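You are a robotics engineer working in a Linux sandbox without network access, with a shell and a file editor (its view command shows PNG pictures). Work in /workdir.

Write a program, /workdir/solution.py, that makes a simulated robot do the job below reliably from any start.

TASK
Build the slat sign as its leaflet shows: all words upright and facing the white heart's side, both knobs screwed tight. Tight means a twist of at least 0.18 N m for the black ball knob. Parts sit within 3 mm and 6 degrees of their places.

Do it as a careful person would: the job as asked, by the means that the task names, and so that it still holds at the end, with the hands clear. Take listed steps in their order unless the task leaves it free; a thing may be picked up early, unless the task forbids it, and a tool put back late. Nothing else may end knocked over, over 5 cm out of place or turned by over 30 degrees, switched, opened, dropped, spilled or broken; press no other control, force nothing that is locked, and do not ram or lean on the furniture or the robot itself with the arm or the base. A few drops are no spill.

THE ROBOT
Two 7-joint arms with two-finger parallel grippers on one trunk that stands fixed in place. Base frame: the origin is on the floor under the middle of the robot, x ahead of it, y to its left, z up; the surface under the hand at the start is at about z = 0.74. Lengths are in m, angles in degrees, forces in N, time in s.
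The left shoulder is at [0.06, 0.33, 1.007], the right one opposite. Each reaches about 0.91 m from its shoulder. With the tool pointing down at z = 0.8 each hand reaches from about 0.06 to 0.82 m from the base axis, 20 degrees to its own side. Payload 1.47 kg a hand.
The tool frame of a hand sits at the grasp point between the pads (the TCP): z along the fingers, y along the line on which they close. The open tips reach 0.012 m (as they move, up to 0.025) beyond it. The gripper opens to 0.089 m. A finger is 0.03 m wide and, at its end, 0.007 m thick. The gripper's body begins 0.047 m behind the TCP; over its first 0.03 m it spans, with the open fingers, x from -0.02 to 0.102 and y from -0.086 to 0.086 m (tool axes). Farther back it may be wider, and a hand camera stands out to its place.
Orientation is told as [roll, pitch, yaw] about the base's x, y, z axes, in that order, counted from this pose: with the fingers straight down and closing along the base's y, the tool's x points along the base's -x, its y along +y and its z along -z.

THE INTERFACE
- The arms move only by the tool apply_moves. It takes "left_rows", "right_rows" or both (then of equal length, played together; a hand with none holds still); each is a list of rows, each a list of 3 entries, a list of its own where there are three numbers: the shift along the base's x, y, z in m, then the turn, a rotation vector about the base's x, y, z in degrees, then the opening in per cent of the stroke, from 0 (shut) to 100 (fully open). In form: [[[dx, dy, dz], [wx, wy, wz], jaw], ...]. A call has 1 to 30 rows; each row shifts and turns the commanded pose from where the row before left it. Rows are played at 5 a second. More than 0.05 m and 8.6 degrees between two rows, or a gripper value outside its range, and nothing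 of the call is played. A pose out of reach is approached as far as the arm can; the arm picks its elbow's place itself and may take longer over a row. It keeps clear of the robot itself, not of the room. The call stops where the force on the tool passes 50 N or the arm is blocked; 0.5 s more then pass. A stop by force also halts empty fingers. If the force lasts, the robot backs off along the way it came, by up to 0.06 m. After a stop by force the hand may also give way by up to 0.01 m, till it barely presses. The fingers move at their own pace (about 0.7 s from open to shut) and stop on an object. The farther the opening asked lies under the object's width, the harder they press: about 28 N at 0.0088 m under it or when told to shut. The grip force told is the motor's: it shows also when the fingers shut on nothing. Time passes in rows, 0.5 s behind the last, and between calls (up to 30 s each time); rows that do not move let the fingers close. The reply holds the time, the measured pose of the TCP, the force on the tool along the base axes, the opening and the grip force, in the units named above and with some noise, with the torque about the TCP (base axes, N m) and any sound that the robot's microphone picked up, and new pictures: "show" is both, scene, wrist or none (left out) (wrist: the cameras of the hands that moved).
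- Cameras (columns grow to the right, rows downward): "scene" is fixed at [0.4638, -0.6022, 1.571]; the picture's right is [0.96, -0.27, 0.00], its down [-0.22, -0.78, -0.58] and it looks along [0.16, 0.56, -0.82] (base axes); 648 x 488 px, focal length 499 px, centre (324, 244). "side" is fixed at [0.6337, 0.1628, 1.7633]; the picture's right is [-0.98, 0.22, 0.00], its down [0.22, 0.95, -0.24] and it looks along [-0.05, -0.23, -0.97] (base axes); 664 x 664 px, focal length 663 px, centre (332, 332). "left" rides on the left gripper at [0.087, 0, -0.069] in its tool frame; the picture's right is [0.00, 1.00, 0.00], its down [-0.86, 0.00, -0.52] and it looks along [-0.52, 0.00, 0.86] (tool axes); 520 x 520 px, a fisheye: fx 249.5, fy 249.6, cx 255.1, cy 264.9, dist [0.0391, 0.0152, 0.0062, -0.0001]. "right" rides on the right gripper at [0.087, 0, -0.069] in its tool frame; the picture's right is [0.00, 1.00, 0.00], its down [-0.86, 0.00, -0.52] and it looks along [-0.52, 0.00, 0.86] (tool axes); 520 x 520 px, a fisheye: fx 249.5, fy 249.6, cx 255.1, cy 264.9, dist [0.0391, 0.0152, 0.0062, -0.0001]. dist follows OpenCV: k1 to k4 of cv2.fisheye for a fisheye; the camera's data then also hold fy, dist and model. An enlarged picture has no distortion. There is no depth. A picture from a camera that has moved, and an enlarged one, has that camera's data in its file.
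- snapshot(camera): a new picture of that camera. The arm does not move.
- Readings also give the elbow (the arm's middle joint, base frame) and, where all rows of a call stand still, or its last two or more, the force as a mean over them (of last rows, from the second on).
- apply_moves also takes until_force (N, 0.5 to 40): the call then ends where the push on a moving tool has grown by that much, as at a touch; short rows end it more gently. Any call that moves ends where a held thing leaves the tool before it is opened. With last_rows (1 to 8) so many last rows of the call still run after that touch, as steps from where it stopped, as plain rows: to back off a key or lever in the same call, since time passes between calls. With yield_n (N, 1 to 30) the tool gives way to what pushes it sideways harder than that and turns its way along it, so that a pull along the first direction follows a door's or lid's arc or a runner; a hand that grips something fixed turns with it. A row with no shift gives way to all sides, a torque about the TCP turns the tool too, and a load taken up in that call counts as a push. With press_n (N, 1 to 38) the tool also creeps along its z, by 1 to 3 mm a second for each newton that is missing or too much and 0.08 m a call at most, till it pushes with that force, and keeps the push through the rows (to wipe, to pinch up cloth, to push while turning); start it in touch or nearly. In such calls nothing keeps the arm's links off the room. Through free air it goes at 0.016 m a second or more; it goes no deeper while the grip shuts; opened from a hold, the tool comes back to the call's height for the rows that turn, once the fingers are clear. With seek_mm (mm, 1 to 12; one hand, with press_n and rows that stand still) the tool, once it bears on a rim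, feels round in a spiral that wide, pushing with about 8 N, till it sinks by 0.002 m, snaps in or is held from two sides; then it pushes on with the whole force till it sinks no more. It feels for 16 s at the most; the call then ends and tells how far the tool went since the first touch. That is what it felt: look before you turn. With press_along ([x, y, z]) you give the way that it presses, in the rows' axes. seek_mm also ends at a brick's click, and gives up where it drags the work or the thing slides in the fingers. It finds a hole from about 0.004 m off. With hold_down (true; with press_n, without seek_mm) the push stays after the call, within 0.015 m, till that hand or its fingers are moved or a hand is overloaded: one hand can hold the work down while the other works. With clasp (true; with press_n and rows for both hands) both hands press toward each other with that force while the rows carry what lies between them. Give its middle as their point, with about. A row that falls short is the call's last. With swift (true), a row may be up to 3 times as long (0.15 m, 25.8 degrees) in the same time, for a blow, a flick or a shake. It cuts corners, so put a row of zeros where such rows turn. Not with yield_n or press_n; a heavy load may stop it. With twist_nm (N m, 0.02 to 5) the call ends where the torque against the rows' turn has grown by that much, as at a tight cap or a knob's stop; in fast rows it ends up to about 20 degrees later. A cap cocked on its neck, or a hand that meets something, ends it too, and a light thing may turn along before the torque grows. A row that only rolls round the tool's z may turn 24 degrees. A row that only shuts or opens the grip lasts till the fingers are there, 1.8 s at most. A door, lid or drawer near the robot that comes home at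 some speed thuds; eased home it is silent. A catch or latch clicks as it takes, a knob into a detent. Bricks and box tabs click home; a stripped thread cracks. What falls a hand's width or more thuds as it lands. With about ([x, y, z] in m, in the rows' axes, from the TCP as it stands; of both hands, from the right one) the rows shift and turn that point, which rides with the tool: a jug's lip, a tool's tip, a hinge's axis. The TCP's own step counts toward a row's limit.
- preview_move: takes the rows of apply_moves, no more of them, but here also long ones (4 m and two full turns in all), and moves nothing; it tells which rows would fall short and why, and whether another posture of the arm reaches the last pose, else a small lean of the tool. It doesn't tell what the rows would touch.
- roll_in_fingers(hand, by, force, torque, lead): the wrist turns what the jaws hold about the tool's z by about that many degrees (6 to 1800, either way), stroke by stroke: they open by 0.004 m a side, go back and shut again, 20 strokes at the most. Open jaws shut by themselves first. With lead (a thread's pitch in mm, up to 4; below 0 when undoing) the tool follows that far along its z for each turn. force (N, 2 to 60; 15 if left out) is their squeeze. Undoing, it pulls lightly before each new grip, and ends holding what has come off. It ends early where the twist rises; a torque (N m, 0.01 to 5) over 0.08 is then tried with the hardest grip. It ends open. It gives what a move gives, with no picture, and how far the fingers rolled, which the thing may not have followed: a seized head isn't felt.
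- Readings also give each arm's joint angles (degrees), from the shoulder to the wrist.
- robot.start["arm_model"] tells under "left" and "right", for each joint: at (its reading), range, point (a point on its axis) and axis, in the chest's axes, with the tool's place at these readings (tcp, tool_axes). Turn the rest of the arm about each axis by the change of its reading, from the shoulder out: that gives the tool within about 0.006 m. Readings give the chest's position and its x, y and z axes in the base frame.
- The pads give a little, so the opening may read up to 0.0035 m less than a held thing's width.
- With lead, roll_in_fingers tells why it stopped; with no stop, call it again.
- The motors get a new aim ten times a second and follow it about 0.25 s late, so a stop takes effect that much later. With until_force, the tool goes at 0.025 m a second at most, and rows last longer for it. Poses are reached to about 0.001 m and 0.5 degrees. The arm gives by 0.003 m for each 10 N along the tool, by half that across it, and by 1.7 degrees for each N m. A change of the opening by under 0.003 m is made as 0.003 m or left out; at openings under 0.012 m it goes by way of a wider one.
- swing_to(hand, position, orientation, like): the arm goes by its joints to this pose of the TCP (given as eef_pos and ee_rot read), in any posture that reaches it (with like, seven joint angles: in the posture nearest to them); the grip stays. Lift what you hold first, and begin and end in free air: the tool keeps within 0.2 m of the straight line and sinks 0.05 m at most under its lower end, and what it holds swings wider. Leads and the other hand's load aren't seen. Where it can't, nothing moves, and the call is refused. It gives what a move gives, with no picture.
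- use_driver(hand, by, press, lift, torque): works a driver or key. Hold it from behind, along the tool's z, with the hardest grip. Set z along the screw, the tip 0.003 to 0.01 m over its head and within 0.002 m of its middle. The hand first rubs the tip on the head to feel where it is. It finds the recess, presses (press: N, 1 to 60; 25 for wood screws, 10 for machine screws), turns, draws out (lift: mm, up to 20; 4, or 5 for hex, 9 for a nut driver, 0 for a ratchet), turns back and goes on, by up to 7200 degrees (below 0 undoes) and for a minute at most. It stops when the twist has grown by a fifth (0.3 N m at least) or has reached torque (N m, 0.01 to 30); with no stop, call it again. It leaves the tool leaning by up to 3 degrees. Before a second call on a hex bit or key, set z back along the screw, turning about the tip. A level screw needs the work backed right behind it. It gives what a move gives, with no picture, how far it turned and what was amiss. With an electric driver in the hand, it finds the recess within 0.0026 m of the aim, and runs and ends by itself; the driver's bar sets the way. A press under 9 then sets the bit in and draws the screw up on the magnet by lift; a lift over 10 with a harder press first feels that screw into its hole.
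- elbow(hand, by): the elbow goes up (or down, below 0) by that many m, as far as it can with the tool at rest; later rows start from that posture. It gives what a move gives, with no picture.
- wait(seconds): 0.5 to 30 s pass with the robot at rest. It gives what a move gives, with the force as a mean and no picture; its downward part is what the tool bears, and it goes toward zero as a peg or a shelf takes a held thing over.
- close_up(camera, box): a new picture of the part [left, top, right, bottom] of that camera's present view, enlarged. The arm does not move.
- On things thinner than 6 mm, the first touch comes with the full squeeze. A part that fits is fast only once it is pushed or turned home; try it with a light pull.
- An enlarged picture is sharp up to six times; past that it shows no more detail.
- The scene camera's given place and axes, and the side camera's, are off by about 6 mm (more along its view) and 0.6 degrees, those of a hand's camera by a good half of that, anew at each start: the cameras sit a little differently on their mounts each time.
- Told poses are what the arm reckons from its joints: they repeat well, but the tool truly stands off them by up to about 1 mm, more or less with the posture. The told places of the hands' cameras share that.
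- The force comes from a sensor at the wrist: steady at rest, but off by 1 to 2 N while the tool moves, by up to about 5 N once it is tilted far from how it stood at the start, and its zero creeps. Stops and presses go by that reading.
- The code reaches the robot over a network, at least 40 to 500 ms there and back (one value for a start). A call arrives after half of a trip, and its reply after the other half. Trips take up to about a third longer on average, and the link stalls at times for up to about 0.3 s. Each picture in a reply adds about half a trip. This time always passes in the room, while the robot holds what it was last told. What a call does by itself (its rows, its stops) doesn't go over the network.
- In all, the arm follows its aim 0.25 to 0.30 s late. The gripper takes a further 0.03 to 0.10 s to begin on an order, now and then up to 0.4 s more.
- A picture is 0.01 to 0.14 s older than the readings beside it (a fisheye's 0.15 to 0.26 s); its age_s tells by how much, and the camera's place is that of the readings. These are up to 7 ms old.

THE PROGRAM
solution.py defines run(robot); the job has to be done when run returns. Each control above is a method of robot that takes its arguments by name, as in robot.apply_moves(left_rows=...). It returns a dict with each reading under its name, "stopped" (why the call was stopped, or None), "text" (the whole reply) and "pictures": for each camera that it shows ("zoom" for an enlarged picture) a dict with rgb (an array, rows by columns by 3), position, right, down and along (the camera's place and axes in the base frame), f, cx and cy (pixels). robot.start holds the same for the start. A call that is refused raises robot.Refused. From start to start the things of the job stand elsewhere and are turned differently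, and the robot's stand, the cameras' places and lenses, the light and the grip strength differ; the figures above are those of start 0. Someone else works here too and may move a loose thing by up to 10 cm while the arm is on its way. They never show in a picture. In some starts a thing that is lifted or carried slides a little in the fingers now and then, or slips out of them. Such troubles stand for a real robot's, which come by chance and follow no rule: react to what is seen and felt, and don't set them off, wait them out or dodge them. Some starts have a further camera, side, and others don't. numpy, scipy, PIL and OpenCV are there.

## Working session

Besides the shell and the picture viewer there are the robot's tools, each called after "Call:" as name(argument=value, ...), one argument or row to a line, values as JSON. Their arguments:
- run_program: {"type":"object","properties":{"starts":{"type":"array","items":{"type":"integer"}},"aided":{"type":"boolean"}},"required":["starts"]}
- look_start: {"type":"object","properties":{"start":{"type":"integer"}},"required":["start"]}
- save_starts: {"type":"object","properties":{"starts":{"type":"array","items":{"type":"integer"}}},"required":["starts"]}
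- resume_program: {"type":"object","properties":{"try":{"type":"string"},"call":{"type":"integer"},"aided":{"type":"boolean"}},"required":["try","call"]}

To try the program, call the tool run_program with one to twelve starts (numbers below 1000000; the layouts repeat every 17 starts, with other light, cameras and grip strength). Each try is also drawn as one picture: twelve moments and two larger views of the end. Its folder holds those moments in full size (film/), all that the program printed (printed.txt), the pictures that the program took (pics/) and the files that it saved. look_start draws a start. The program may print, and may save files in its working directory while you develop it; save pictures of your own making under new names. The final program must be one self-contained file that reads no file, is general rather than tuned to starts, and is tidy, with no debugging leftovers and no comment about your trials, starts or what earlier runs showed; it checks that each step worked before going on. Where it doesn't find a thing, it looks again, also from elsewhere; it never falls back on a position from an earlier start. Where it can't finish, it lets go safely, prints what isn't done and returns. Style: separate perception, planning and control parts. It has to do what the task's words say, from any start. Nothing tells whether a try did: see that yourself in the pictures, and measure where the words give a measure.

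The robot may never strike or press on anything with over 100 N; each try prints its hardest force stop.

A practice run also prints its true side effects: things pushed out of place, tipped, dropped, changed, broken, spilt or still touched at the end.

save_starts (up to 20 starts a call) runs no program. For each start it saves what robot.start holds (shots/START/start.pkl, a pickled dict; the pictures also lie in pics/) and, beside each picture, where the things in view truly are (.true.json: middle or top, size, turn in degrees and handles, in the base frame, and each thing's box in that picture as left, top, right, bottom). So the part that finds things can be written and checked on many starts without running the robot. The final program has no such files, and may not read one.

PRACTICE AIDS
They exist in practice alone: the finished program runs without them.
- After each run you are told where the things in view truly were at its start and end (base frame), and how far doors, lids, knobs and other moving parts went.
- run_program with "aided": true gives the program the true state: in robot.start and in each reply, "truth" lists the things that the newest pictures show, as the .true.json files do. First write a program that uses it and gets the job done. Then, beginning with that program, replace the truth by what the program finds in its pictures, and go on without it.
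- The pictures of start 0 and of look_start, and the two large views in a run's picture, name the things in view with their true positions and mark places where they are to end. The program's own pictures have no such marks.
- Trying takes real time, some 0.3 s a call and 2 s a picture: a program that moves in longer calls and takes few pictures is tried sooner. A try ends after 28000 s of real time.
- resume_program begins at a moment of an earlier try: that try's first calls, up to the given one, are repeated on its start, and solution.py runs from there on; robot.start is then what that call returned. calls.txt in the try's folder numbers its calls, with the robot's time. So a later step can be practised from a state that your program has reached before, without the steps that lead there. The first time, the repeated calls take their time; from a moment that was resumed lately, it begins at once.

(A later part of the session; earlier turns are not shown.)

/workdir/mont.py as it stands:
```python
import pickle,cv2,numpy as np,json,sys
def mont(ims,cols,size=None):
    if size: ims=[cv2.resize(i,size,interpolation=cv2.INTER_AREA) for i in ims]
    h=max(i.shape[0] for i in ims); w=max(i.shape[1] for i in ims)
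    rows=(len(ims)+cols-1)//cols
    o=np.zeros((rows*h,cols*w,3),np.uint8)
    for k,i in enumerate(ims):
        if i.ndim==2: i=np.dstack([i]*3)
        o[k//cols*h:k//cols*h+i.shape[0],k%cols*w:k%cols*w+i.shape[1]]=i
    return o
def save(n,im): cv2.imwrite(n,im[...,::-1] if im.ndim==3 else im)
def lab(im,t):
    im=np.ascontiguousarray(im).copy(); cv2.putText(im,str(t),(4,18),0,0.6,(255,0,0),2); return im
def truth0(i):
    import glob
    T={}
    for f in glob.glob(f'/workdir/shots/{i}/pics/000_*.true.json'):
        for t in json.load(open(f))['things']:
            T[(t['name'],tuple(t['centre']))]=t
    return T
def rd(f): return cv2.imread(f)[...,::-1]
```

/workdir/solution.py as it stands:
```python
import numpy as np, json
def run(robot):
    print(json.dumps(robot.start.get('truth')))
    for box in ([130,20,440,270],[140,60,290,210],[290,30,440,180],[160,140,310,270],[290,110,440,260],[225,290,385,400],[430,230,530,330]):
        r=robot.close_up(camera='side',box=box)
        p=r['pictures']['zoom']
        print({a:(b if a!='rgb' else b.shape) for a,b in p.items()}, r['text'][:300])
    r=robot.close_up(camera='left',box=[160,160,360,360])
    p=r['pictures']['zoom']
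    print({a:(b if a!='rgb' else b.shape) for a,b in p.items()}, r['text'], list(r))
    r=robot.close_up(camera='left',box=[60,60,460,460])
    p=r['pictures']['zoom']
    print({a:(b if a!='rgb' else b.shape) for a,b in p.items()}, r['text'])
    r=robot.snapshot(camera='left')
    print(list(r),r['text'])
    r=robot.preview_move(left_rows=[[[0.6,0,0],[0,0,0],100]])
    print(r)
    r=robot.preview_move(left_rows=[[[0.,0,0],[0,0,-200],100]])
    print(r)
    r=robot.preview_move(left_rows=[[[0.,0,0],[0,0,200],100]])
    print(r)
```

View /workdir/v/a.png

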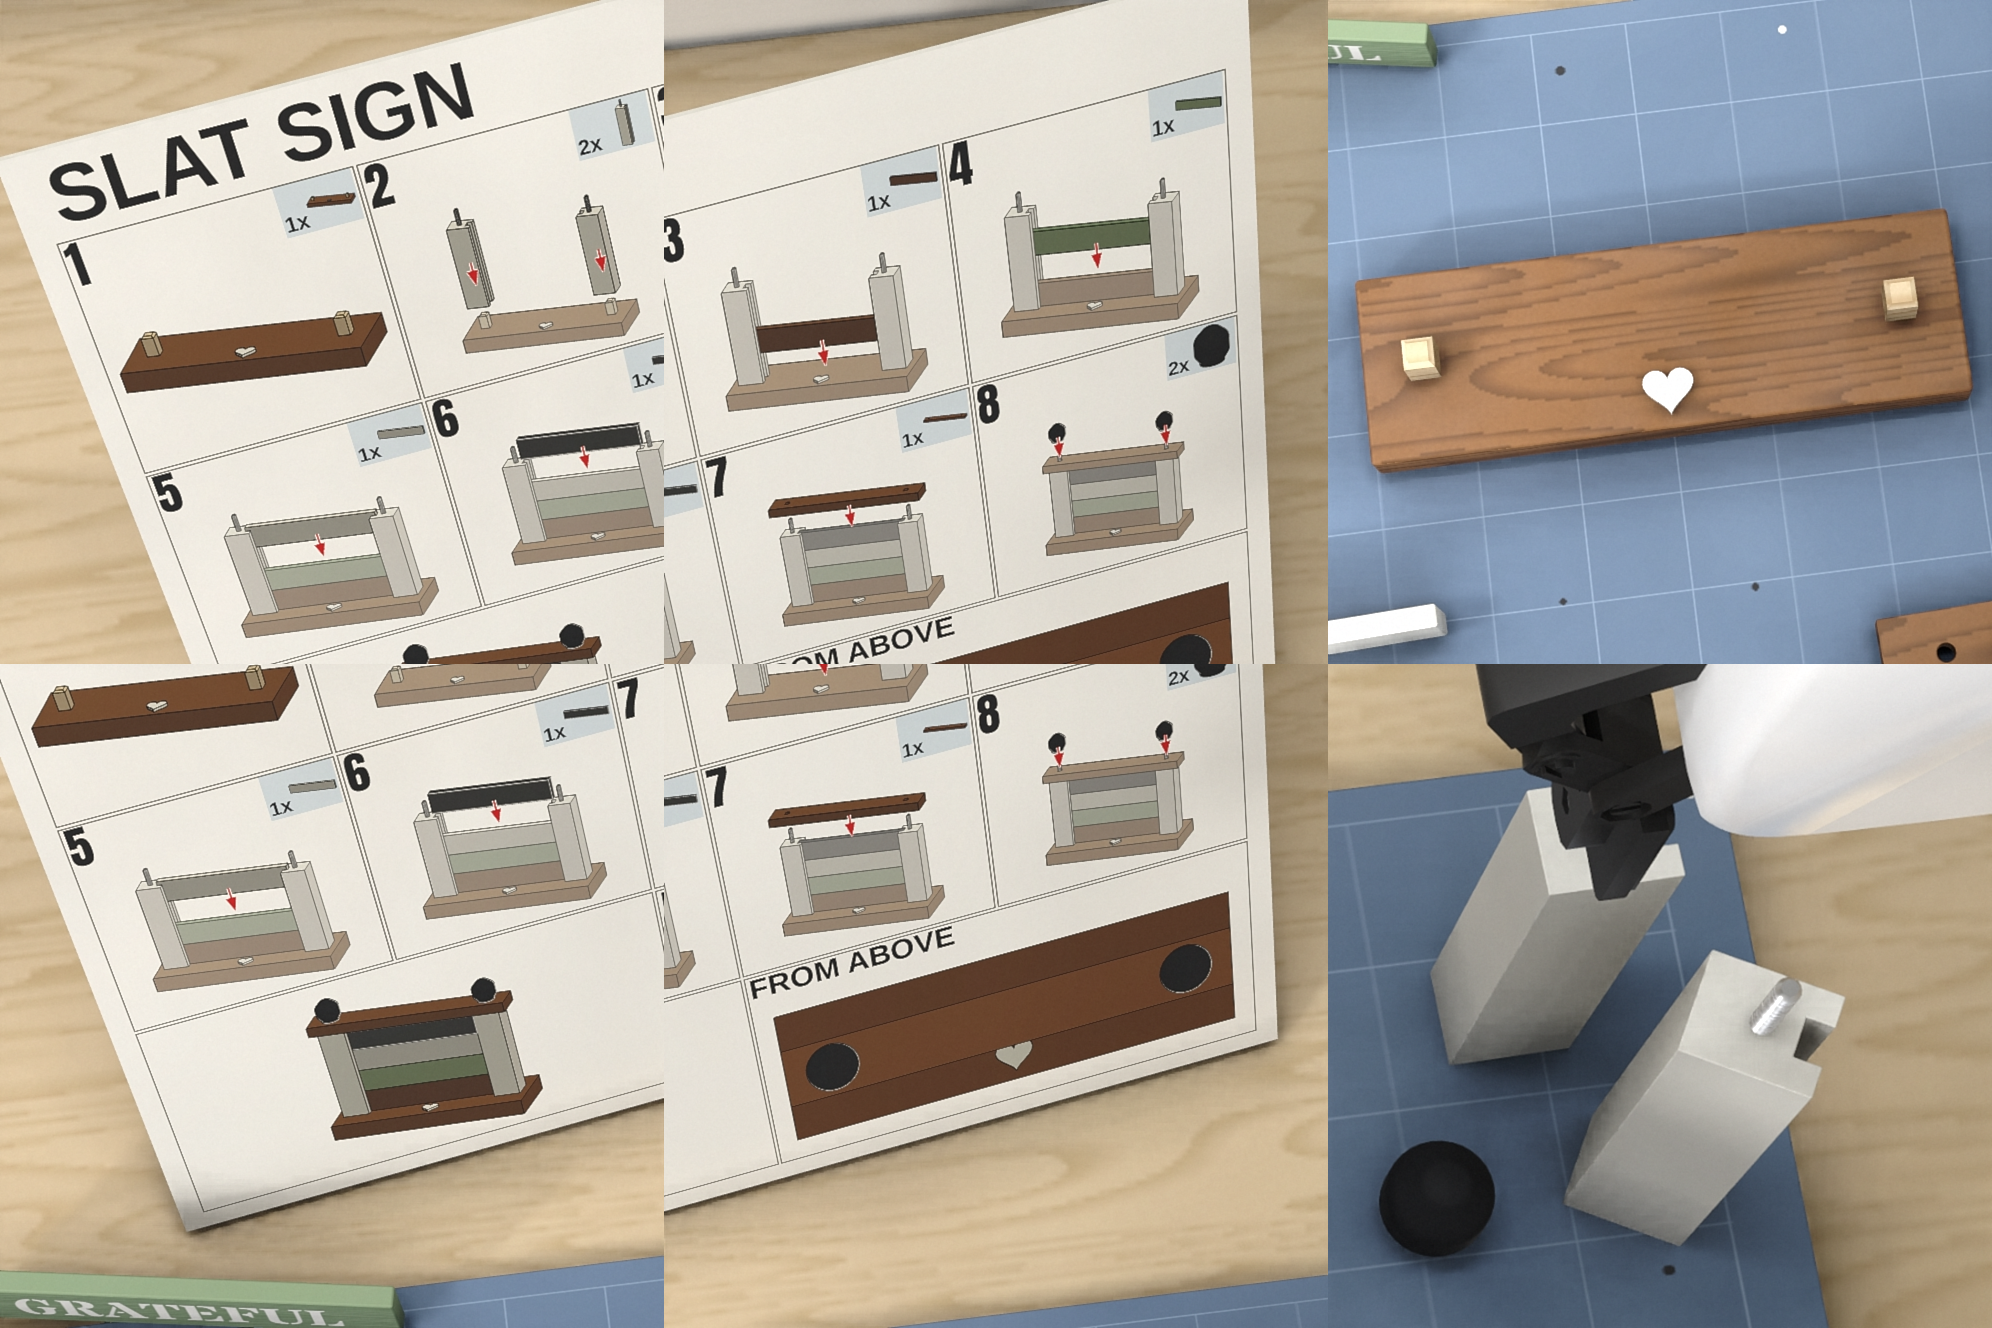

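```bash
cd /workdir && cat > xlib.py <<'E'
import numpy as np, pickle, cv2, time
from scipy.spatial.transform import Rotation as Rot
DOWN=np.diag([-1.,1.,-1.])
def rv(v): return Rot.from_rotvec(np.radians(v)).as_matrix()
def Rz(a): return rv([0,0,a])
def Ry(a): return rv([0,a,0])
def Rx(a): return rv([a,0,0])
def unit(v): v=np.asarray(v,float); return v/np.linalg.norm(v)
def rpy2R(e): return Rot.from_euler('xyz',e,degrees=True).as_matrix()@DOWN
def R2rpy(R): return Rot.from_matrix(R@DOWN).as_euler('xyz',degrees=True)
def proj(p,X):
    X=np.atleast_2d(X); Rc=np.stack([p['right'],p['down'],p['along']],1); c=(X-p['position'])@Rc
    if p.get('model')=='fisheye':
        r=np.hypot(c[:,0],c[:,1])+1e-12; t=np.arctan2(r,c[:,2]); k=p['dist']; td=t*(1+k[0]*t**2+k[1]*t**4+k[2]*t**6+k[3]*t**8)
        return np.stack([p['f']*td*c[:,0]/r+p['cx'],p['fy']*td*c[:,1]/r+p['cy']],1)
    return np.stack([p['f']*c[:,0]/c[:,2]+p['cx'],p['f']*c[:,1]/c[:,2]+p['cy']],1)
class X:
    def __init__(s,robot):
        s.r=robot; s.s=dict(robot.start); s.jaw={h:(100 if s.s[h+'_grip_width']>0.08 else 0) for h in('left','right')}; s.log=[]; s.mount={}; s.fixed={}
        for c,p in robot.start['pictures'].items():
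            if c in('left','right'):
                P,R=s.pose(c); s.mount[c]=(R.T@(p['position']-P),R.T@np.stack([p['right'],p['down'],p['along']],1),p)
            else: s.fixed[c]=p
    def pose(s,h): return np.array(s.s[h+'_eef_pos']),rpy2R(s.s[h+'_ee_rot'])
    def upd(s,r): s.s.update(r); return r
    def move(s,h,P=None,R=None,jaw=None,step=0.04,astep=8,**kw):
        P0,R0=s.pose(h); P=P0 if P is None else np.array(P,float); R=R0 if R is None else R
        if jaw is not None: s.jaw[h]=jaw
        w=np.degrees(Rot.from_matrix(R@R0.T).as_rotvec()); d=P-P0
        n=int(max(1,np.ceil(np.linalg.norm(d)/step),np.ceil(np.linalg.norm(w)/astep)))
        rows=[[(d/n).tolist(),(w/n).tolist(),s.jaw[h]]]*n
        for k in range(0,n,30):
            r=s.upd(s.r.apply_moves(**{h+'_rows':rows[k:k+30]},**kw))
            if r['stopped']: print('STOP',r['stopped']); break
        P1,R1=s.pose(h)
        print(h,'t',r['time'],'err',np.round((P1-P)*1000,1),np.round(np.degrees(Rot.from_matrix(R1@R.T).as_rotvec()),1),'q',s.s[h+'_joint angles'],'F',s.s[h+'_wrist_force'],'M',s.s[h+'_moment'],'w',s.s[h+'_grip_width'],s.s[h+'_grip_force'])
        return r
    def cam(s,c):
        if c in s.fixed: return s.fixed[c]
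        P,R=s.pose(c); t,Rm,p=s.mount[c]; q=dict(p); Rc=R@Rm; q.update(position=P+R@t,right=Rc[:,0],down=Rc[:,1],along=Rc[:,2]); return q
    def keep(s,c,p,tag):
        p=dict(p); p.update(cam=c,tag=tag,state={k:v for k,v in s.s.items() if k not in('pictures','arm_model')}); s.log.append(p); return p
    def snap(s,c,tag=''):
        r=s.r.snapshot(camera=c); s.s['truth']=r.get('truth'); return s.keep(c,r['pictures'][c],tag)
    def zoom(s,c,Xw,rad,tag=''):
        p=s.cam(c); u=proj(p,Xw)[0]; h=rad*p['f']/np.linalg.norm(np.array(Xw)-p['position'])
        box=[int(u[0]-h),int(u[1]-h),int(u[0]+h),int(u[1]+h)]
        try: r=s.r.close_up(camera=c,box=box)
        except s.r.Refused as e: print('refused',box,e); return
        s.s['truth']=r.get('truth'); p=s.keep(c,r['pictures']['zoom'],tag); p['box']=box; return p
    def look(s,h,Xw,dist,yaw,tilt=0):
        R=Rz(yaw)@DOWN@Ry(tilt); t,Rm,_=s.mount[h]
        d=R@Rm@unit([0,-0.15,1])
        return s.move(h,np.array(Xw)-d*dist-R@t,R)
    def dump(s,n='log.pkl'): pickle.dump(s.log,open(n,'wb'))
    def truth(s,name): return [t for t in s.r.start['truth'] if name in t['name']]
E
cat > x1.py <<'E'
def run(robot):
    x=X(robot); t0=time.time()
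    C=x.fixed['scene']['position']
    x.move('right',[0.4,-0.45,1.1])
    P=np.array([0.42,0.12,0.93]); v=unit(C-P-[0,0,0.05]); 
    z=np.array([0,0,-1.]); z=unit(z-v*(v@z))
    R=np.stack([np.cross(v,z),v,z],1)
    x.move('left',P,R)
    x.zoom('scene',P-z*0.1,0.17,'xz open')
    x.zoom('scene',P-z*0.03,0.08,'xz open')
    x.move('left',jaw=0)
    x.zoom('scene',P-z*0.03,0.08,'xz shut')
    x.move('left',P,R@Rz(90))
    x.zoom('scene',P-z*0.03,0.1,'yz shut')
    for j in (32,60,100):
        x.move('left',jaw=j)
        x.zoom('scene',P-z*0.03,0.1,f'yz {j}')
    x.zoom('scene',P-z*0.1,0.17,'yz open')
    print(time.time()-t0)
    x.dump()
E
cat xlib.py x1.py > solution.py
```

```text
(no output)
```

Call:
run_program(
  starts=[1],
)

```text
start 1: the program ran to its end; ended at 13 s after 15 calls; force stops 0; side effects: none; picture: runs/005_start1/film.png
truly, at the start (base frame, m): sign foot middle [0.435, -0.07, 0.771], turned -90.0 degrees; grooved post middle [0.519, -0.341, 0.826], turned -89.0 degrees; grooved post middle [0.469, -0.368, 0.826], turned -118.0 degrees; brown slat middle [0.264, 0.215, 0.765], turned -107.0 degrees; green slat middle [0.584, 0.094, 0.765], turned -100.0 degrees; white slat middle [0.331, 0.114, 0.765], turned 92.0 degrees; black slat middle [0.43, 0.175, 0.765], turned -90.0 degrees; top rail middle [0.3, -0.26, 0.756], turned -88.0 degrees; black ball knob middle [0.404, -0.232, 0.764], turned -151.0 degrees; black ball knob middle [0.467, -0.313, 0.764], turned 170.0 degrees; blue project board middle [0.415, -0.07, 0.749], turned -90.0 degrees; slat sign leaflet middle [0.75, -0.099, 0.873], turned -80.0 degrees
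truly, at the end (base frame, m): sign foot middle [0.435, -0.07, 0.771], turned -90.0 degrees; grooved post middle [0.519, -0.341, 0.826], turned -89.0 degrees; grooved post middle [0.469, -0.368, 0.826], turned -118.0 degrees; brown slat middle [0.264, 0.215, 0.765], turned -107.0 degrees; green slat middle [0.584, 0.094, 0.765], turned -100.0 degrees; white slat middle [0.331, 0.114, 0.765], turned 92.0 degrees; black slat middle [0.43, 0.175, 0.765], turned -90.0 degrees; top rail middle [0.3, -0.26, 0.756], turned -88.0 degrees; black ball knob middle [0.404, -0.232, 0.764], turned -151.0 degrees; black ball knob middle [0.467, -0.313, 0.764], turned 170.0 degrees; blue project board middle [0.415, -0.07, 0.749], turned -90.0 degrees; slat sign leaflet middle [0.75, -0.099, 0.873], turned -80.0 degrees; tea towel middle [0.558, 0.493, 0.757], its own corners [[0.684, 0.495, 0.742], [0.588, 0.503, 0.741], [0.435, 0.425, 0.741], [0.507, 0.535, 0.755]], 19% lying open
right t 1.4 err [-0.4  0.3  0. ] [ 0.1 -0.2  0.1] q [56.2, -44.4, -48.6, 114.9, -31.8, 96.8, -167.0] F [0.1, 0.6, -0.2] M [-0.1, 0.04, -0.01] w 0.0887 0.0
left t 3.2 err [ 0.3 -0.8  0.7] [ 0.  -0.1 -0.3] q [44.1, 9.2, 3.6, 115.6, -32.3, 82.7, -132.0] F [-0.8, -1.0, -2.0] M [0.27, -0.16, -0.04] w 0.0887 0.1
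left t 4.8 err [-0.5  0.  -0.1] [0. 0. 0.] q [44.2, 9.1, 3.6, 115.8, -32.3, 82.6, -131.9] F [-0.4, -0.9, -1.9] M [0.26, -0.1, 0.0] w 0.0 19.1
left t 8.8 err [-0.6  0.   0.6] [-1.5 -7.7  9.6] q [-12.3, 89.2, 113.1, 108.3, -86.7, 151.4, -175.2] F [-1.1, -1.1, -1.7] M [0.26, -0.18, -0.06] w 0.0 19.5
left t 10.7 err [ 0.1  1.3 -0.1] [ 0.  -0.1 -0.1] q [-12.5, 89.2, 113.1, 108.5, -86.6, 151.4, -175.2] F [-1.2, -0.8, -1.5] M [0.21, -0.19, -0.08] w 0.028 0.1
left t 11.8 err [ 0.  -0.1  0. ] [0. 0. 0.] q [-12.5, 89.2, 113.1, 108.5, -86.6, 151.4, -175.2] F [-1.0, -1.0, -1.7] M [0.25, -0.17, -0.06] w 0.0527 0.0
left t 13.1 err [0. 0. 0.] [0. 0. 0.] q [-12.5, 89.2, 113.1, 108.5, -86.6, 151.4, -175.2] F [-1.0, -0.9, -1.7] M [0.24, -0.17, -0.06] w 0.0887 0.0
12.867151737213135
```

```bash
cd /workdir && ls runs/005_start1; cat > g.py <<'E'
from mont import *; from xlib import *
L=pickle.load(open('runs/005_start1/log.pkl','rb'))
def rect(p,ax,r0,r1,z0,z1,res,off=0):
    s=p['state']; P=np.array(s['left_eef_pos']); R=rpy2R(s['left_ee_rot'])
    a=np.arange(r0,r1,res); z=np.arange(z0,z1,res); A,Z=np.meshgrid(a,z)
    X=P+A.reshape(-1,1)*R[:,ax]+Z.reshape(-1,1)*R[:,2]
    u=proj(p,X).reshape(*A.shape,2).astype(np.float32)-0.5
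    im=cv2.remap(p['rgb'],u[...,0],u[...,1],cv2.INTER_CUBIC)
    im=(255*(im/255.)**0.6).astype(np.uint8)
    for g in np.arange(-0.3,0.3,0.02):
        c=int((g-r0)/res); cv2.line(im,(c,0),(c,im.shape[0]),(255,0,0) if abs(g)<1e-6 else (0,200,0),1); cv2.putText(im,str(int(round(g*1000))),(c,12),0,0.35,(255,0,0))
        c=int((g-z0)/res); cv2.line(im,(0,c),(im.shape[1],c),(255,0,0) if abs(g)<1e-6 else (0,200,0),1); cv2.putText(im,str(int(round(g*1000))),(0,c),0,0.35,(255,0,0))
    return im
save('v/a.png',mont([rect(L[0],0,-.13,.16,-.26,.04,.0005),rect(L[7],1,-.13,.16,-.26,.04,.0005),rect(L[2],0,-.07,.075,-.11,.04,.00025),rect(L[3],1,-.072,.073,-.11,.04,.00025),rect(L[4],1,-.072,.073,-.11,.04,.00025),rect(L[5],1,-.072,.073,-.11,.04,.00025)],3))
E
python3 g.py
```

```text
calls.txt
film
film.png
log.pkl
pics
printed.txt
solution.py
```

View /workdir/v/a.png

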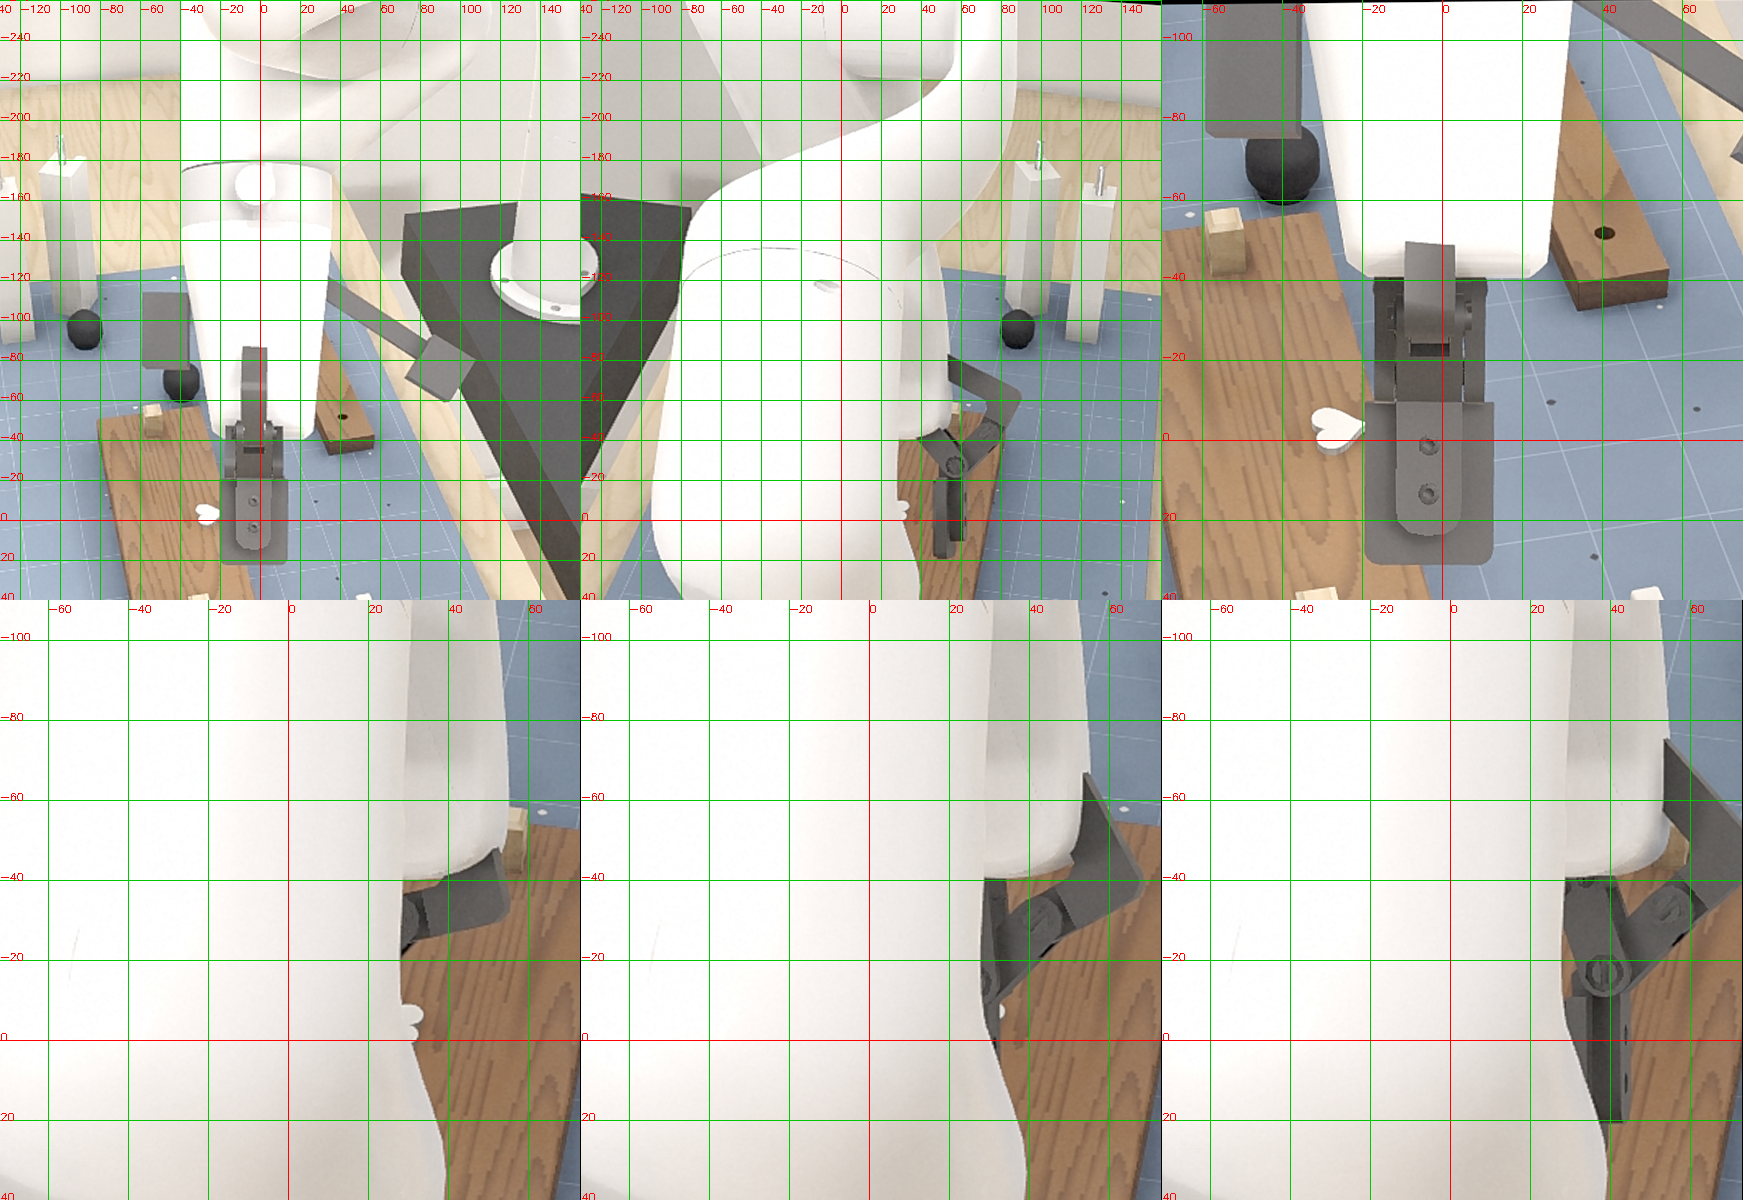

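```bash
cd /workdir && cat > x2.py <<'E'
def survey(x):
    x.move('left',[0.33,0.45,1.12],Rz(60)@DOWN)
    for h,s in (('right',-1),('left',1)):
        for P,yaws in (([0.40,0.10*s,1.04],(0,90,180,270)),([0.58,0.10*s,1.05],(180,)),([0.6,0.36*s,1.05],(180,)),([0.42,0.38*s,1.04],(270,185,100,15))):
            for y in yaws:
                x.move(h,P,Rz(s*y)@DOWN)
                x.snap(h,'survey')
        x.move(h,[0.33,0.45*s,1.12],Rz(s*60)@DOWN)
def run(robot):
    x=X(robot); t0=time.time()
    survey(x)
    print(time.time()-t0)
    for t in x.truth('post')+x.truth('knob')+x.truth('rail')+x.truth('foot'):
        c=np.array(t['centre']); u=Rz(t['yaw'])[:,0]
        pts={'grooved post':[(c,0.09),(c+[0,0,0.06*(t['tilt']==0)],0.035 if t['tilt']==0 else 0.07)],'black ball knob':[(c,0.03)],'top rail':[(c,0.13),(c+u*0.098,0.035),(c-u*0.098,0.035)],'sign foot':[(c,0.13),(c+u*0.098,0.045),(c-u*0.098,0.045)]}[t['name']]
        for y in (-45,-135,-225,-290):
            x.look('right',c,0.27,y,-12)
            for p,r in pts: x.zoom('right',p,r,t['name'])
        x.move('right',None,Rz(-170)@DOWN)
    print(time.time()-t0)
    x.dump()
E
cat xlib.py x2.py > solution.py
```

```text
(no output)
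```

Call:
run_program(
  starts=[10,8],
  aided=true,
)

```text
start 10: the program ran to its end; ended at 217 s after 121 calls; force stops 0; side effects: none; picture: runs/006_start10/film.png
truly, at the start (base frame, m): sign foot middle [0.56, -0.004, 0.771], turned 77.0 degrees; grooved post middle [0.556, -0.237, 0.826], turned 101.0 degrees; grooved post middle [0.409, -0.481, 0.756], turned -108.0 degrees; brown slat middle [0.397, 0.256, 0.765], turned 113.0 degrees; green slat middle [0.572, 0.256, 0.765], turned 107.0 degrees; white slat middle [0.325, 0.055, 0.765], turned -140.0 degrees; black slat middle [0.48, 0.225, 0.765], turned -90.0 degrees; top rail middle [0.35, -0.21, 0.756], turned -88.0 degrees; black ball knob middle [0.492, -0.348, 0.764], turned -87.0 degrees; black ball knob middle [0.573, -0.3, 0.764], turned -125.0 degrees; blue project board middle [0.465, -0.02, 0.749], turned -90.0 degrees
truly, at the end (base frame, m): sign foot middle [0.56, -0.004, 0.771], turned 77.0 degrees; grooved post middle [0.556, -0.237, 0.826], turned 101.0 degrees; grooved post middle [0.409, -0.481, 0.756], turned -108.0 degrees; brown slat middle [0.397, 0.256, 0.765], turned 113.0 degrees; green slat middle [0.572, 0.256, 0.765], turned 107.0 degrees; white slat middle [0.325, 0.055, 0.765], turned -140.0 degrees; black slat middle [0.48, 0.225, 0.765], turned -90.0 degrees; top rail middle [0.35, -0.21, 0.756], turned -88.0 degrees; black ball knob middle [0.492, -0.348, 0.764], turned -87.0 degrees; black ball knob middle [0.573, -0.3, 0.764], turned -125.0 degrees; blue project board middle [0.465, -0.02, 0.749], turned -90.0 degrees; slat sign leaflet middle [0.772, -0.093, 0.873], turned -96.0 degrees
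 w 0.0888 0.0
right t 145.8 err [ 0.1 -0.8  0.2] [-0.2  0.3  0.2] q [84.8, 39.1, -105.7, 127.7, 39.8, 70.2, -51.2] F [-0.2, 0.2, 0.0] M [-0.02, -0.05, 0.0] w 0.0888 0.1
right t 150.0 err [-0.8  1.2  0.3] [ 0.3  0.1 -0.1] q [101.8, 19.2, -94.1, 125.0, 12.9, 49.9, -134.0] F [0.0, 0.2, -0.4] M [-0.04, -0.04, 0.0] w 0.0888 0.0
right t 153.9 err [-0.1  0.3  0.4] [-0.1  0.2 -0. ] q [57.2, 49.5, -72.6, 83.4, 36.6, 87.4, -60.2] F [0.3, 0.0, 0.4] M [0.01, -0.01, 0.0] w 0.0888 0.0
right t 158.0 err [ 0.6 -0.7  0.2] [-0.1  0.1  0. ] q [45.7, 53.8, -80.3, 84.3, 55.1, 97.4, 11.2] F [-0.6, 0.0, 0.0] M [-0.01, -0.12, 0.0] w 0.0888 0.0
right t 161.4 err [-0.9  0.   0.3] [-0.1 -0.3 -0.3] q [66.1, 58.0, -99.5, 113.1, 67.7, 90.9, 61.5] F [0.1, 0.4, -0.5] M [-0.05, 0.0, 0.01] w 0.0888 0.1
right t 166.2 err [ 0.2  0.4 -0.4] [-0.2 -0.1  0.1] q [71.0, 44.7, -91.1, 111.6, 46.4, 75.3, -45.4] F [-0.4, 0.2, -0.1] M [-0.02, -0.08, 0.0] w 0.0888 0.1
right t 170.4 err [-0.3 -0.   0.8] [-0.   0.  -0.1] q [160.0, 57.8, -126.4, 152.7, 35.1, 68.0, -129.6] F [-0.3, 0.4, 0.4] M [-0.04, -0.05, 0.01] w 0.0888 0.0
right t 175.6 err [ 0.1  1.4 -1.1] [-0.1 -0.1  0.1] q [116.4, 56.0, -106.6, 127.5, 43.2, 87.4, -57.4] F [-0.1, 0.6, -0.3] M [-0.07, -0.03, 0.02] w 0.0888 0.1
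right t 180.8 err [ 1.1 -0.7  0.1] [ 0.3 -0.4 -0.2] q [100.2, 64.9, -114.8, 134.9, 57.0, 100.1, 5.6] F [-0.3, 0.3, -0.2] M [-0.04, -0.05, 0.0] w 0.0888 0.0
right t 185.4 err [-0.1 -0.2  0.5] [0.3 0.1 0.1] q [107.8, 86.0, -128.0, 153.5, 64.4, 108.5, 61.6] F [-0.2, 0.1, -0.3] M [-0.03, -0.04, -0.01] w 0.0888 0.1
right t 191.4 err [ 0.   0.6 -0.1] [-0.1 -0.3  0.1] q [125.2, 70.2, -125.9, 151.3, 49.7, 87.8, -42.0] F [0.0, 0.4, 0.1] M [-0.06, -0.01, 0.0] w 0.0888 0.1
right t 195.6 err [ 0.4 -1.3 -0.4] [-0.4 -0.1 -0.1] q [94.5, 49.9, -75.8, 89.0, 37.6, 74.0, -117.8] F [0.2, 0.0, 0.2] M [-0.01, 0.0, -0.01] w 0.0888 0.0
right t 201.1 err [-7.2  0.9 -0.7] [ 0.2 -0.3  6.5] q [46.0, 68.2, -61.8, 21.9, 50.9, 111.0, -26.6] F [-0.2, 0.3, 0.0] M [-0.04, -0.05, 0.02] w 0.0888 0.1
right t 206.4 err [0.6 0.2 0.5] [0.2 0.2 0.2] q [62.1, 51.5, -67.5, 71.9, 55.2, 93.6, 45.0] F [-0.2, 0.2, -0.6] M [-0.01, -0.02, 0.01] w 0.0888 0.0
right t 211.1 err [-1.  -0.4  0.3] [ 0.   0.1 -0.2] q [93.9, 49.2, -89.1, 105.7, 62.5, 76.9, 100.1] F [0.0, -0.3, -0.3] M [0.04, -0.02, 0.0] w 0.0888 0.1
right t 217.2 err [ 0.2  0.4 -0.2] [ 0.1 -0.2  0.3] q [86.1, 38.1, -72.8, 97.5, 38.1, 73.3, -5.2] F [-0.2, -0.2, 0.1] M [0.01, -0.06, 0.01] w 0.0888 0.0
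228.51594018936157

start 8: the program ran to its end; ended at 188 s after 121 calls; force stops 0; side effects: none; picture: runs/006_start8/film.png
truly, at the start (base frame, m): sign foot middle [0.383, -0.108, 0.771], turned 95.0 degrees; grooved post middle [0.559, -0.295, 0.826], turned -43.0 degrees; grooved post middle [0.463, -0.315, 0.826], turned -19.0 degrees; brown slat middle [0.294, 0.194, 0.765], turned -137.0 degrees; green slat middle [0.553, 0.017, 0.765], turned 68.0 degrees; white slat middle [0.258, 0.028, 0.765], turned -73.0 degrees; black slat middle [0.43, 0.175, 0.765], turned -90.0 degrees; top rail middle [0.3, -0.26, 0.756], turned -88.0 degrees; black ball knob middle [0.526, -0.44, 0.754], turned -139.0 degrees; black ball knob middle [0.465, -0.436, 0.755], turned 10.0 degrees; blue project board middle [0.415, -0.07, 0.749], turned -90.0 degrees; slat sign leaflet middle [0.732, -0.142, 0.873], turned -92.0 degrees
truly, at the end (base frame, m): sign foot middle [0.383, -0.108, 0.771], turned 95.0 degrees; grooved post middle [0.559, -0.295, 0.826], turned -43.0 degrees; grooved post middle [0.463, -0.315, 0.826], turned -19.0 degrees; brown slat middle [0.294, 0.194, 0.765], turned -137.0 degrees; green slat middle [0.553, 0.017, 0.765], turned 68.0 degrees; white slat middle [0.258, 0.028, 0.765], turned -73.0 degrees; black slat middle [0.43, 0.175, 0.765], turned -90.0 degrees; top rail middle [0.3, -0.26, 0.756], turned -88.0 degrees; black ball knob middle [0.526, -0.44, 0.754], turned -139.0 degrees; black ball knob middle [0.465, -0.436, 0.755], turned 10.0 degrees; blue project board middle [0.415, -0.07, 0.749], turned -90.0 degrees; slat sign leaflet middle [0.732, -0.142, 0.873], turned -92.0 degrees; tea towel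 middle [0.558, 0.493, 0.757], its own corners [[0.684, 0.495, 0.742], [0.588, 0.503, 0.741], [0.435, 0.425, 0.741], [0.507, 0.535, 0.755]], 19% lying open
0.6 -0.6] [-0.2  0.1  0.3] q [58.4, 35.3, -89.6, 117.5, 38.4, 67.5, -58.3] F [-0.6, 0.2, -0.1] M [-0.03, -0.08, 0.01] w 0.0887 0.1
right t 133.0 err [-1.1 -1.4  0.2] [-0.2  0.1 -0.2] q [121.8, 34.7, -130.8, 148.3, 25.7, 48.2, -163.0] F [-0.7, 0.1, -0.2] M [-0.02, -0.1, 0.01] w 0.0887 0.0
right t 136.4 err [ 0.4 -0.4 -0.1] [-0.2 -0.2 -0. ] q [73.0, 40.2, -90.9, 116.4, 30.7, 72.8, -76.5] F [-0.1, 0.3, -0.1] M [-0.04, -0.05, 0.01] w 0.0887 0.0
right t 139.8 err [0.5 0.8 0. ] [ 0.   0.1 -0.2] q [47.4, 50.8, -90.6, 105.8, 49.5, 92.4, -10.1] F [-0.2, 0.5, -0.2] M [-0.08, -0.03, 0.01] w 0.0887 0.0
right t 142.8 err [-0.4  0.   0.6] [-0.3 -0.3  0.2] q [56.4, 59.3, -106.9, 125.5, 63.2, 93.8, 37.5] F [-0.4, 0.5, -0.1] M [-0.06, -0.06, -0.01] w 0.0887 0.1
right t 147.1 err [ 0.2 -0.9 -0.3] [-0.1 -0.   0. ] q [70.3, 43.3, -104.9, 128.5, 44.3, 71.5, -66.9] F [-0.4, -0.5, 0.2] M [0.04, -0.08, 0.01] w 0.0887 0.0
right t 151.1 err [-0.9  0.9 -0.6] [ 0.1 -0.3  0.3] q [163.6, 78.5, -132.8, 162.8, 38.2, 80.9, -138.5] F [-0.4, 0.3, 0.3] M [-0.03, -0.06, 0.01] w 0.0887 0.1
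right t 155.2 err [ 0.1 -0.3 -1. ] [-0.   0.1 -0.3] q [119.4, 70.8, -115.8, 138.9, 46.9, 95.7, -69.8] F [-0.3, 0.6, 0.0] M [-0.09, -0.06, 0.03] w 0.0887 0.1
right t 159.3 err [-0.4 -0.4  0.3] [-0.4 -0.3 -0.1] q [95.8, 77.5, -121.4, 142.9, 55.4, 109.1, -8.2] F [-0.4, 0.6, -0.4] M [-0.08, -0.05, 0.0] w 0.0887 0.1
right t 162.8 err [0.6 0.8 0.5] [ 0.1 -0.4  0.3] q [94.5, 98.2, -135.3, 159.1, 58.4, 121.4, 44.2] F [-0.5, 0.4, 0.1] M [-0.05, -0.08, -0.02] w 0.0887 0.0
right t 167.8 err [-0.1 -0.3 -0.1] [-0.3 -0.1 -0.1] q [120.8, 81.8, -133.1, 158.9, 46.5, 96.1, -53.7] F [-0.7, 0.3, -0.2] M [-0.05, -0.1, 0.0] w 0.0887 0.1
right t 171.7 err [ 0.3 -0.2  0. ] [-0.1  0.1 -0.1] q [141.7, 61.1, -110.8, 132.7, 45.7, 76.9, -128.0] F [-0.5, 0.0, -0.4] M [-0.02, -0.08, 0.03] w 0.0887 0.0
right t 175.8 err [-0.1  0.1  0.1] [-0.1  0.1 -0.2] q [105.2, 66.4, -102.5, 106.8, 54.3, 102.0, -51.3] F [-0.6, 0.4, -0.5] M [-0.07, -0.08, 0.03] w 0.0887 0.0
right t 179.8 err [ 0.2 -0.6 -0.2] [-0.4 -0.   0.3] q [98.5, 73.8, -112.6, 121.6, 67.3, 111.0, 17.1] F [-0.3, 0.7, -0.7] M [-0.1, -0.04, 0.01] w 0.0887 0.0
right t 183.3 err [-0.6 -0.7  0.1] [-0.  -0.4  0. ] q [111.6, 91.2, -124.5, 143.1, 74.6, 113.5, 78.3] F [-0.4, 0.6, -0.3] M [-0.08, -0.06, -0.01] w 0.0887 0.0
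right t 188.2 err [ 0.3 -0.1 -0.4] [-0.4  0.  -0.2] q [119.9, 76.6, -118.4, 136.5, 59.5, 98.5, -32.2] F [-0.6, 0.2, -0.6] M [-0.03, -0.1, 0.01] w 0.0887 0.0
211.7475733757019
```

```bash
cd /workdir && head -26 runs/006_start10/printed.txt | cut -d' ' -f1-3,4- | sed -e 's/err.*q/q/' -e 's/ F .*//' ; python3 -c "
from mont import *
L=pickle.load(open('runs/006_start10/log.pkl','rb'))
print([ (i,p['state']['right_elbow']) for i,p in enumerate(L)][::6])
P=[p['rgb'] for p in L if p['tag']=='grooved post']
print(len(P))
save('v/a.png',mont(P[1:8:2]+P[0:8:2]+P[9:16:2],4))
L=pickle.load(open('runs/006_start8/log.pkl','rb'))
P=[(255*(p['rgb']/255)**0.6).astype(np.uint8) for p in L if p['tag']=='black ball knob']
save('v/b.png',mont(P,4,(400,400)))
"
```

```text
left t 2.6 q [22.2, -41.3, -28.3, 121.3, -18.4, 96.1, -121.8]
right t 4.5 q [86.5, -19.6, -45.2, 118.3, -14.2, 76.5, -133.6]
right t 8.6 q [72.7, -16.6, -33.7, 118.9, -9.8, 75.0, -47.0]
right t 12.6 q [60.7, -14.8, -23.6, 118.9, -6.3, 74.7, 39.6]
right t 16.6 q [50.4, -14.0, -14.5, 119.1, -3.8, 74.3, 127.0]
right t 20.6 q [38.6, 19.4, -18.9, 79.3, 6.3, 82.4, 19.8]
right t 23.6 q [23.0, 14.4, -30.7, 87.6, 7.4, 80.3, -8.1]
right t 27.6 q [20.6, -24.8, -23.4, 126.6, -9.9, 76.6, 91.6]
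right t 31.3 q [38.5, -29.9, -37.1, 126.5, -17.8, 78.5, 13.8]
right t 35.1 q [57.7, -39.7, -48.8, 125.5, -28.9, 83.7, -60.4]
right t 38.9 q [75.8, -55.9, -54.2, 123.2, -42.4, 95.6, -132.3]
right t 41.7 q [53.0, -56.8, -38.9, 119.1, -33.3, 107.6, -102.2]
left t 44.6 q [50.6, -13.5, -14.5, 118.6, -3.8, 74.6, -142.7]
left t 48.6 q [39.7, -13.6, -5.0, 119.3, -1.7, 73.9, -54.3]
left t 52.6 q [33.1, -13.6, 0.9, 119.3, 0.2, 74.0, 33.8]
left t 56.6 q [22.4, -13.8, 10.6, 119.3, 2.5, 74.0, 122.0]
left t 60.5 q [17.8, 18.7, 7.5, 79.2, -2.3, 82.4, 25.2]
left t 63.5 q [-0.9, 12.5, -2.7, 87.9, 0.7, 79.7, -3.6]
left t 67.4 q [-3.6, -22.6, -3.5, 127.2, -1.7, 75.4, 83.5]
left t 71.2 q [9.6, -23.2, -14.5, 126.7, -6.1, 76.0, 2.5]
left t 75.0 q [25.6, -25.7, -27.3, 126.6, -11.9, 76.8, -76.8]
left t 78.8 q [43.6, -31.9, -40.6, 126.3, -20.4, 79.6, -153.4]
left t 81.6 q [24.2, -41.9, -29.3, 121.3, -19.2, 96.5, -120.7]
85.51021480560303
right t 84.4 q [89.3, -8.7, -65.2, 117.0, -21.6, 64.2, -101.8]
right t 89.1 q [58.9, 40.0, -65.4, 76.9, 26.8, 92.6, -48.3]
[(0, [0.093, -0.3952, 1.2949]), (6, [-0.0068, -0.377, 1.293]), (12, [-0.047, -0.5281, 1.202]), (18, [-0.047, -0.5281, 1.202]), (24, [0.2239, -0.1951, 1.215]), (30, [0.108, -0.251, 1.2899]), (36, [0.0129, -0.2133, 1.277]), (42, [0.266, -0.1931, 1.1732]), (48, [0.0011, -0.0979, 1.183]), (54, [0.0109, -0.0409, 1.0599]), (60, [0.289, -0.1598, 1.093]), (66, [0.097, -0.105, 1.1978])]
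16
```

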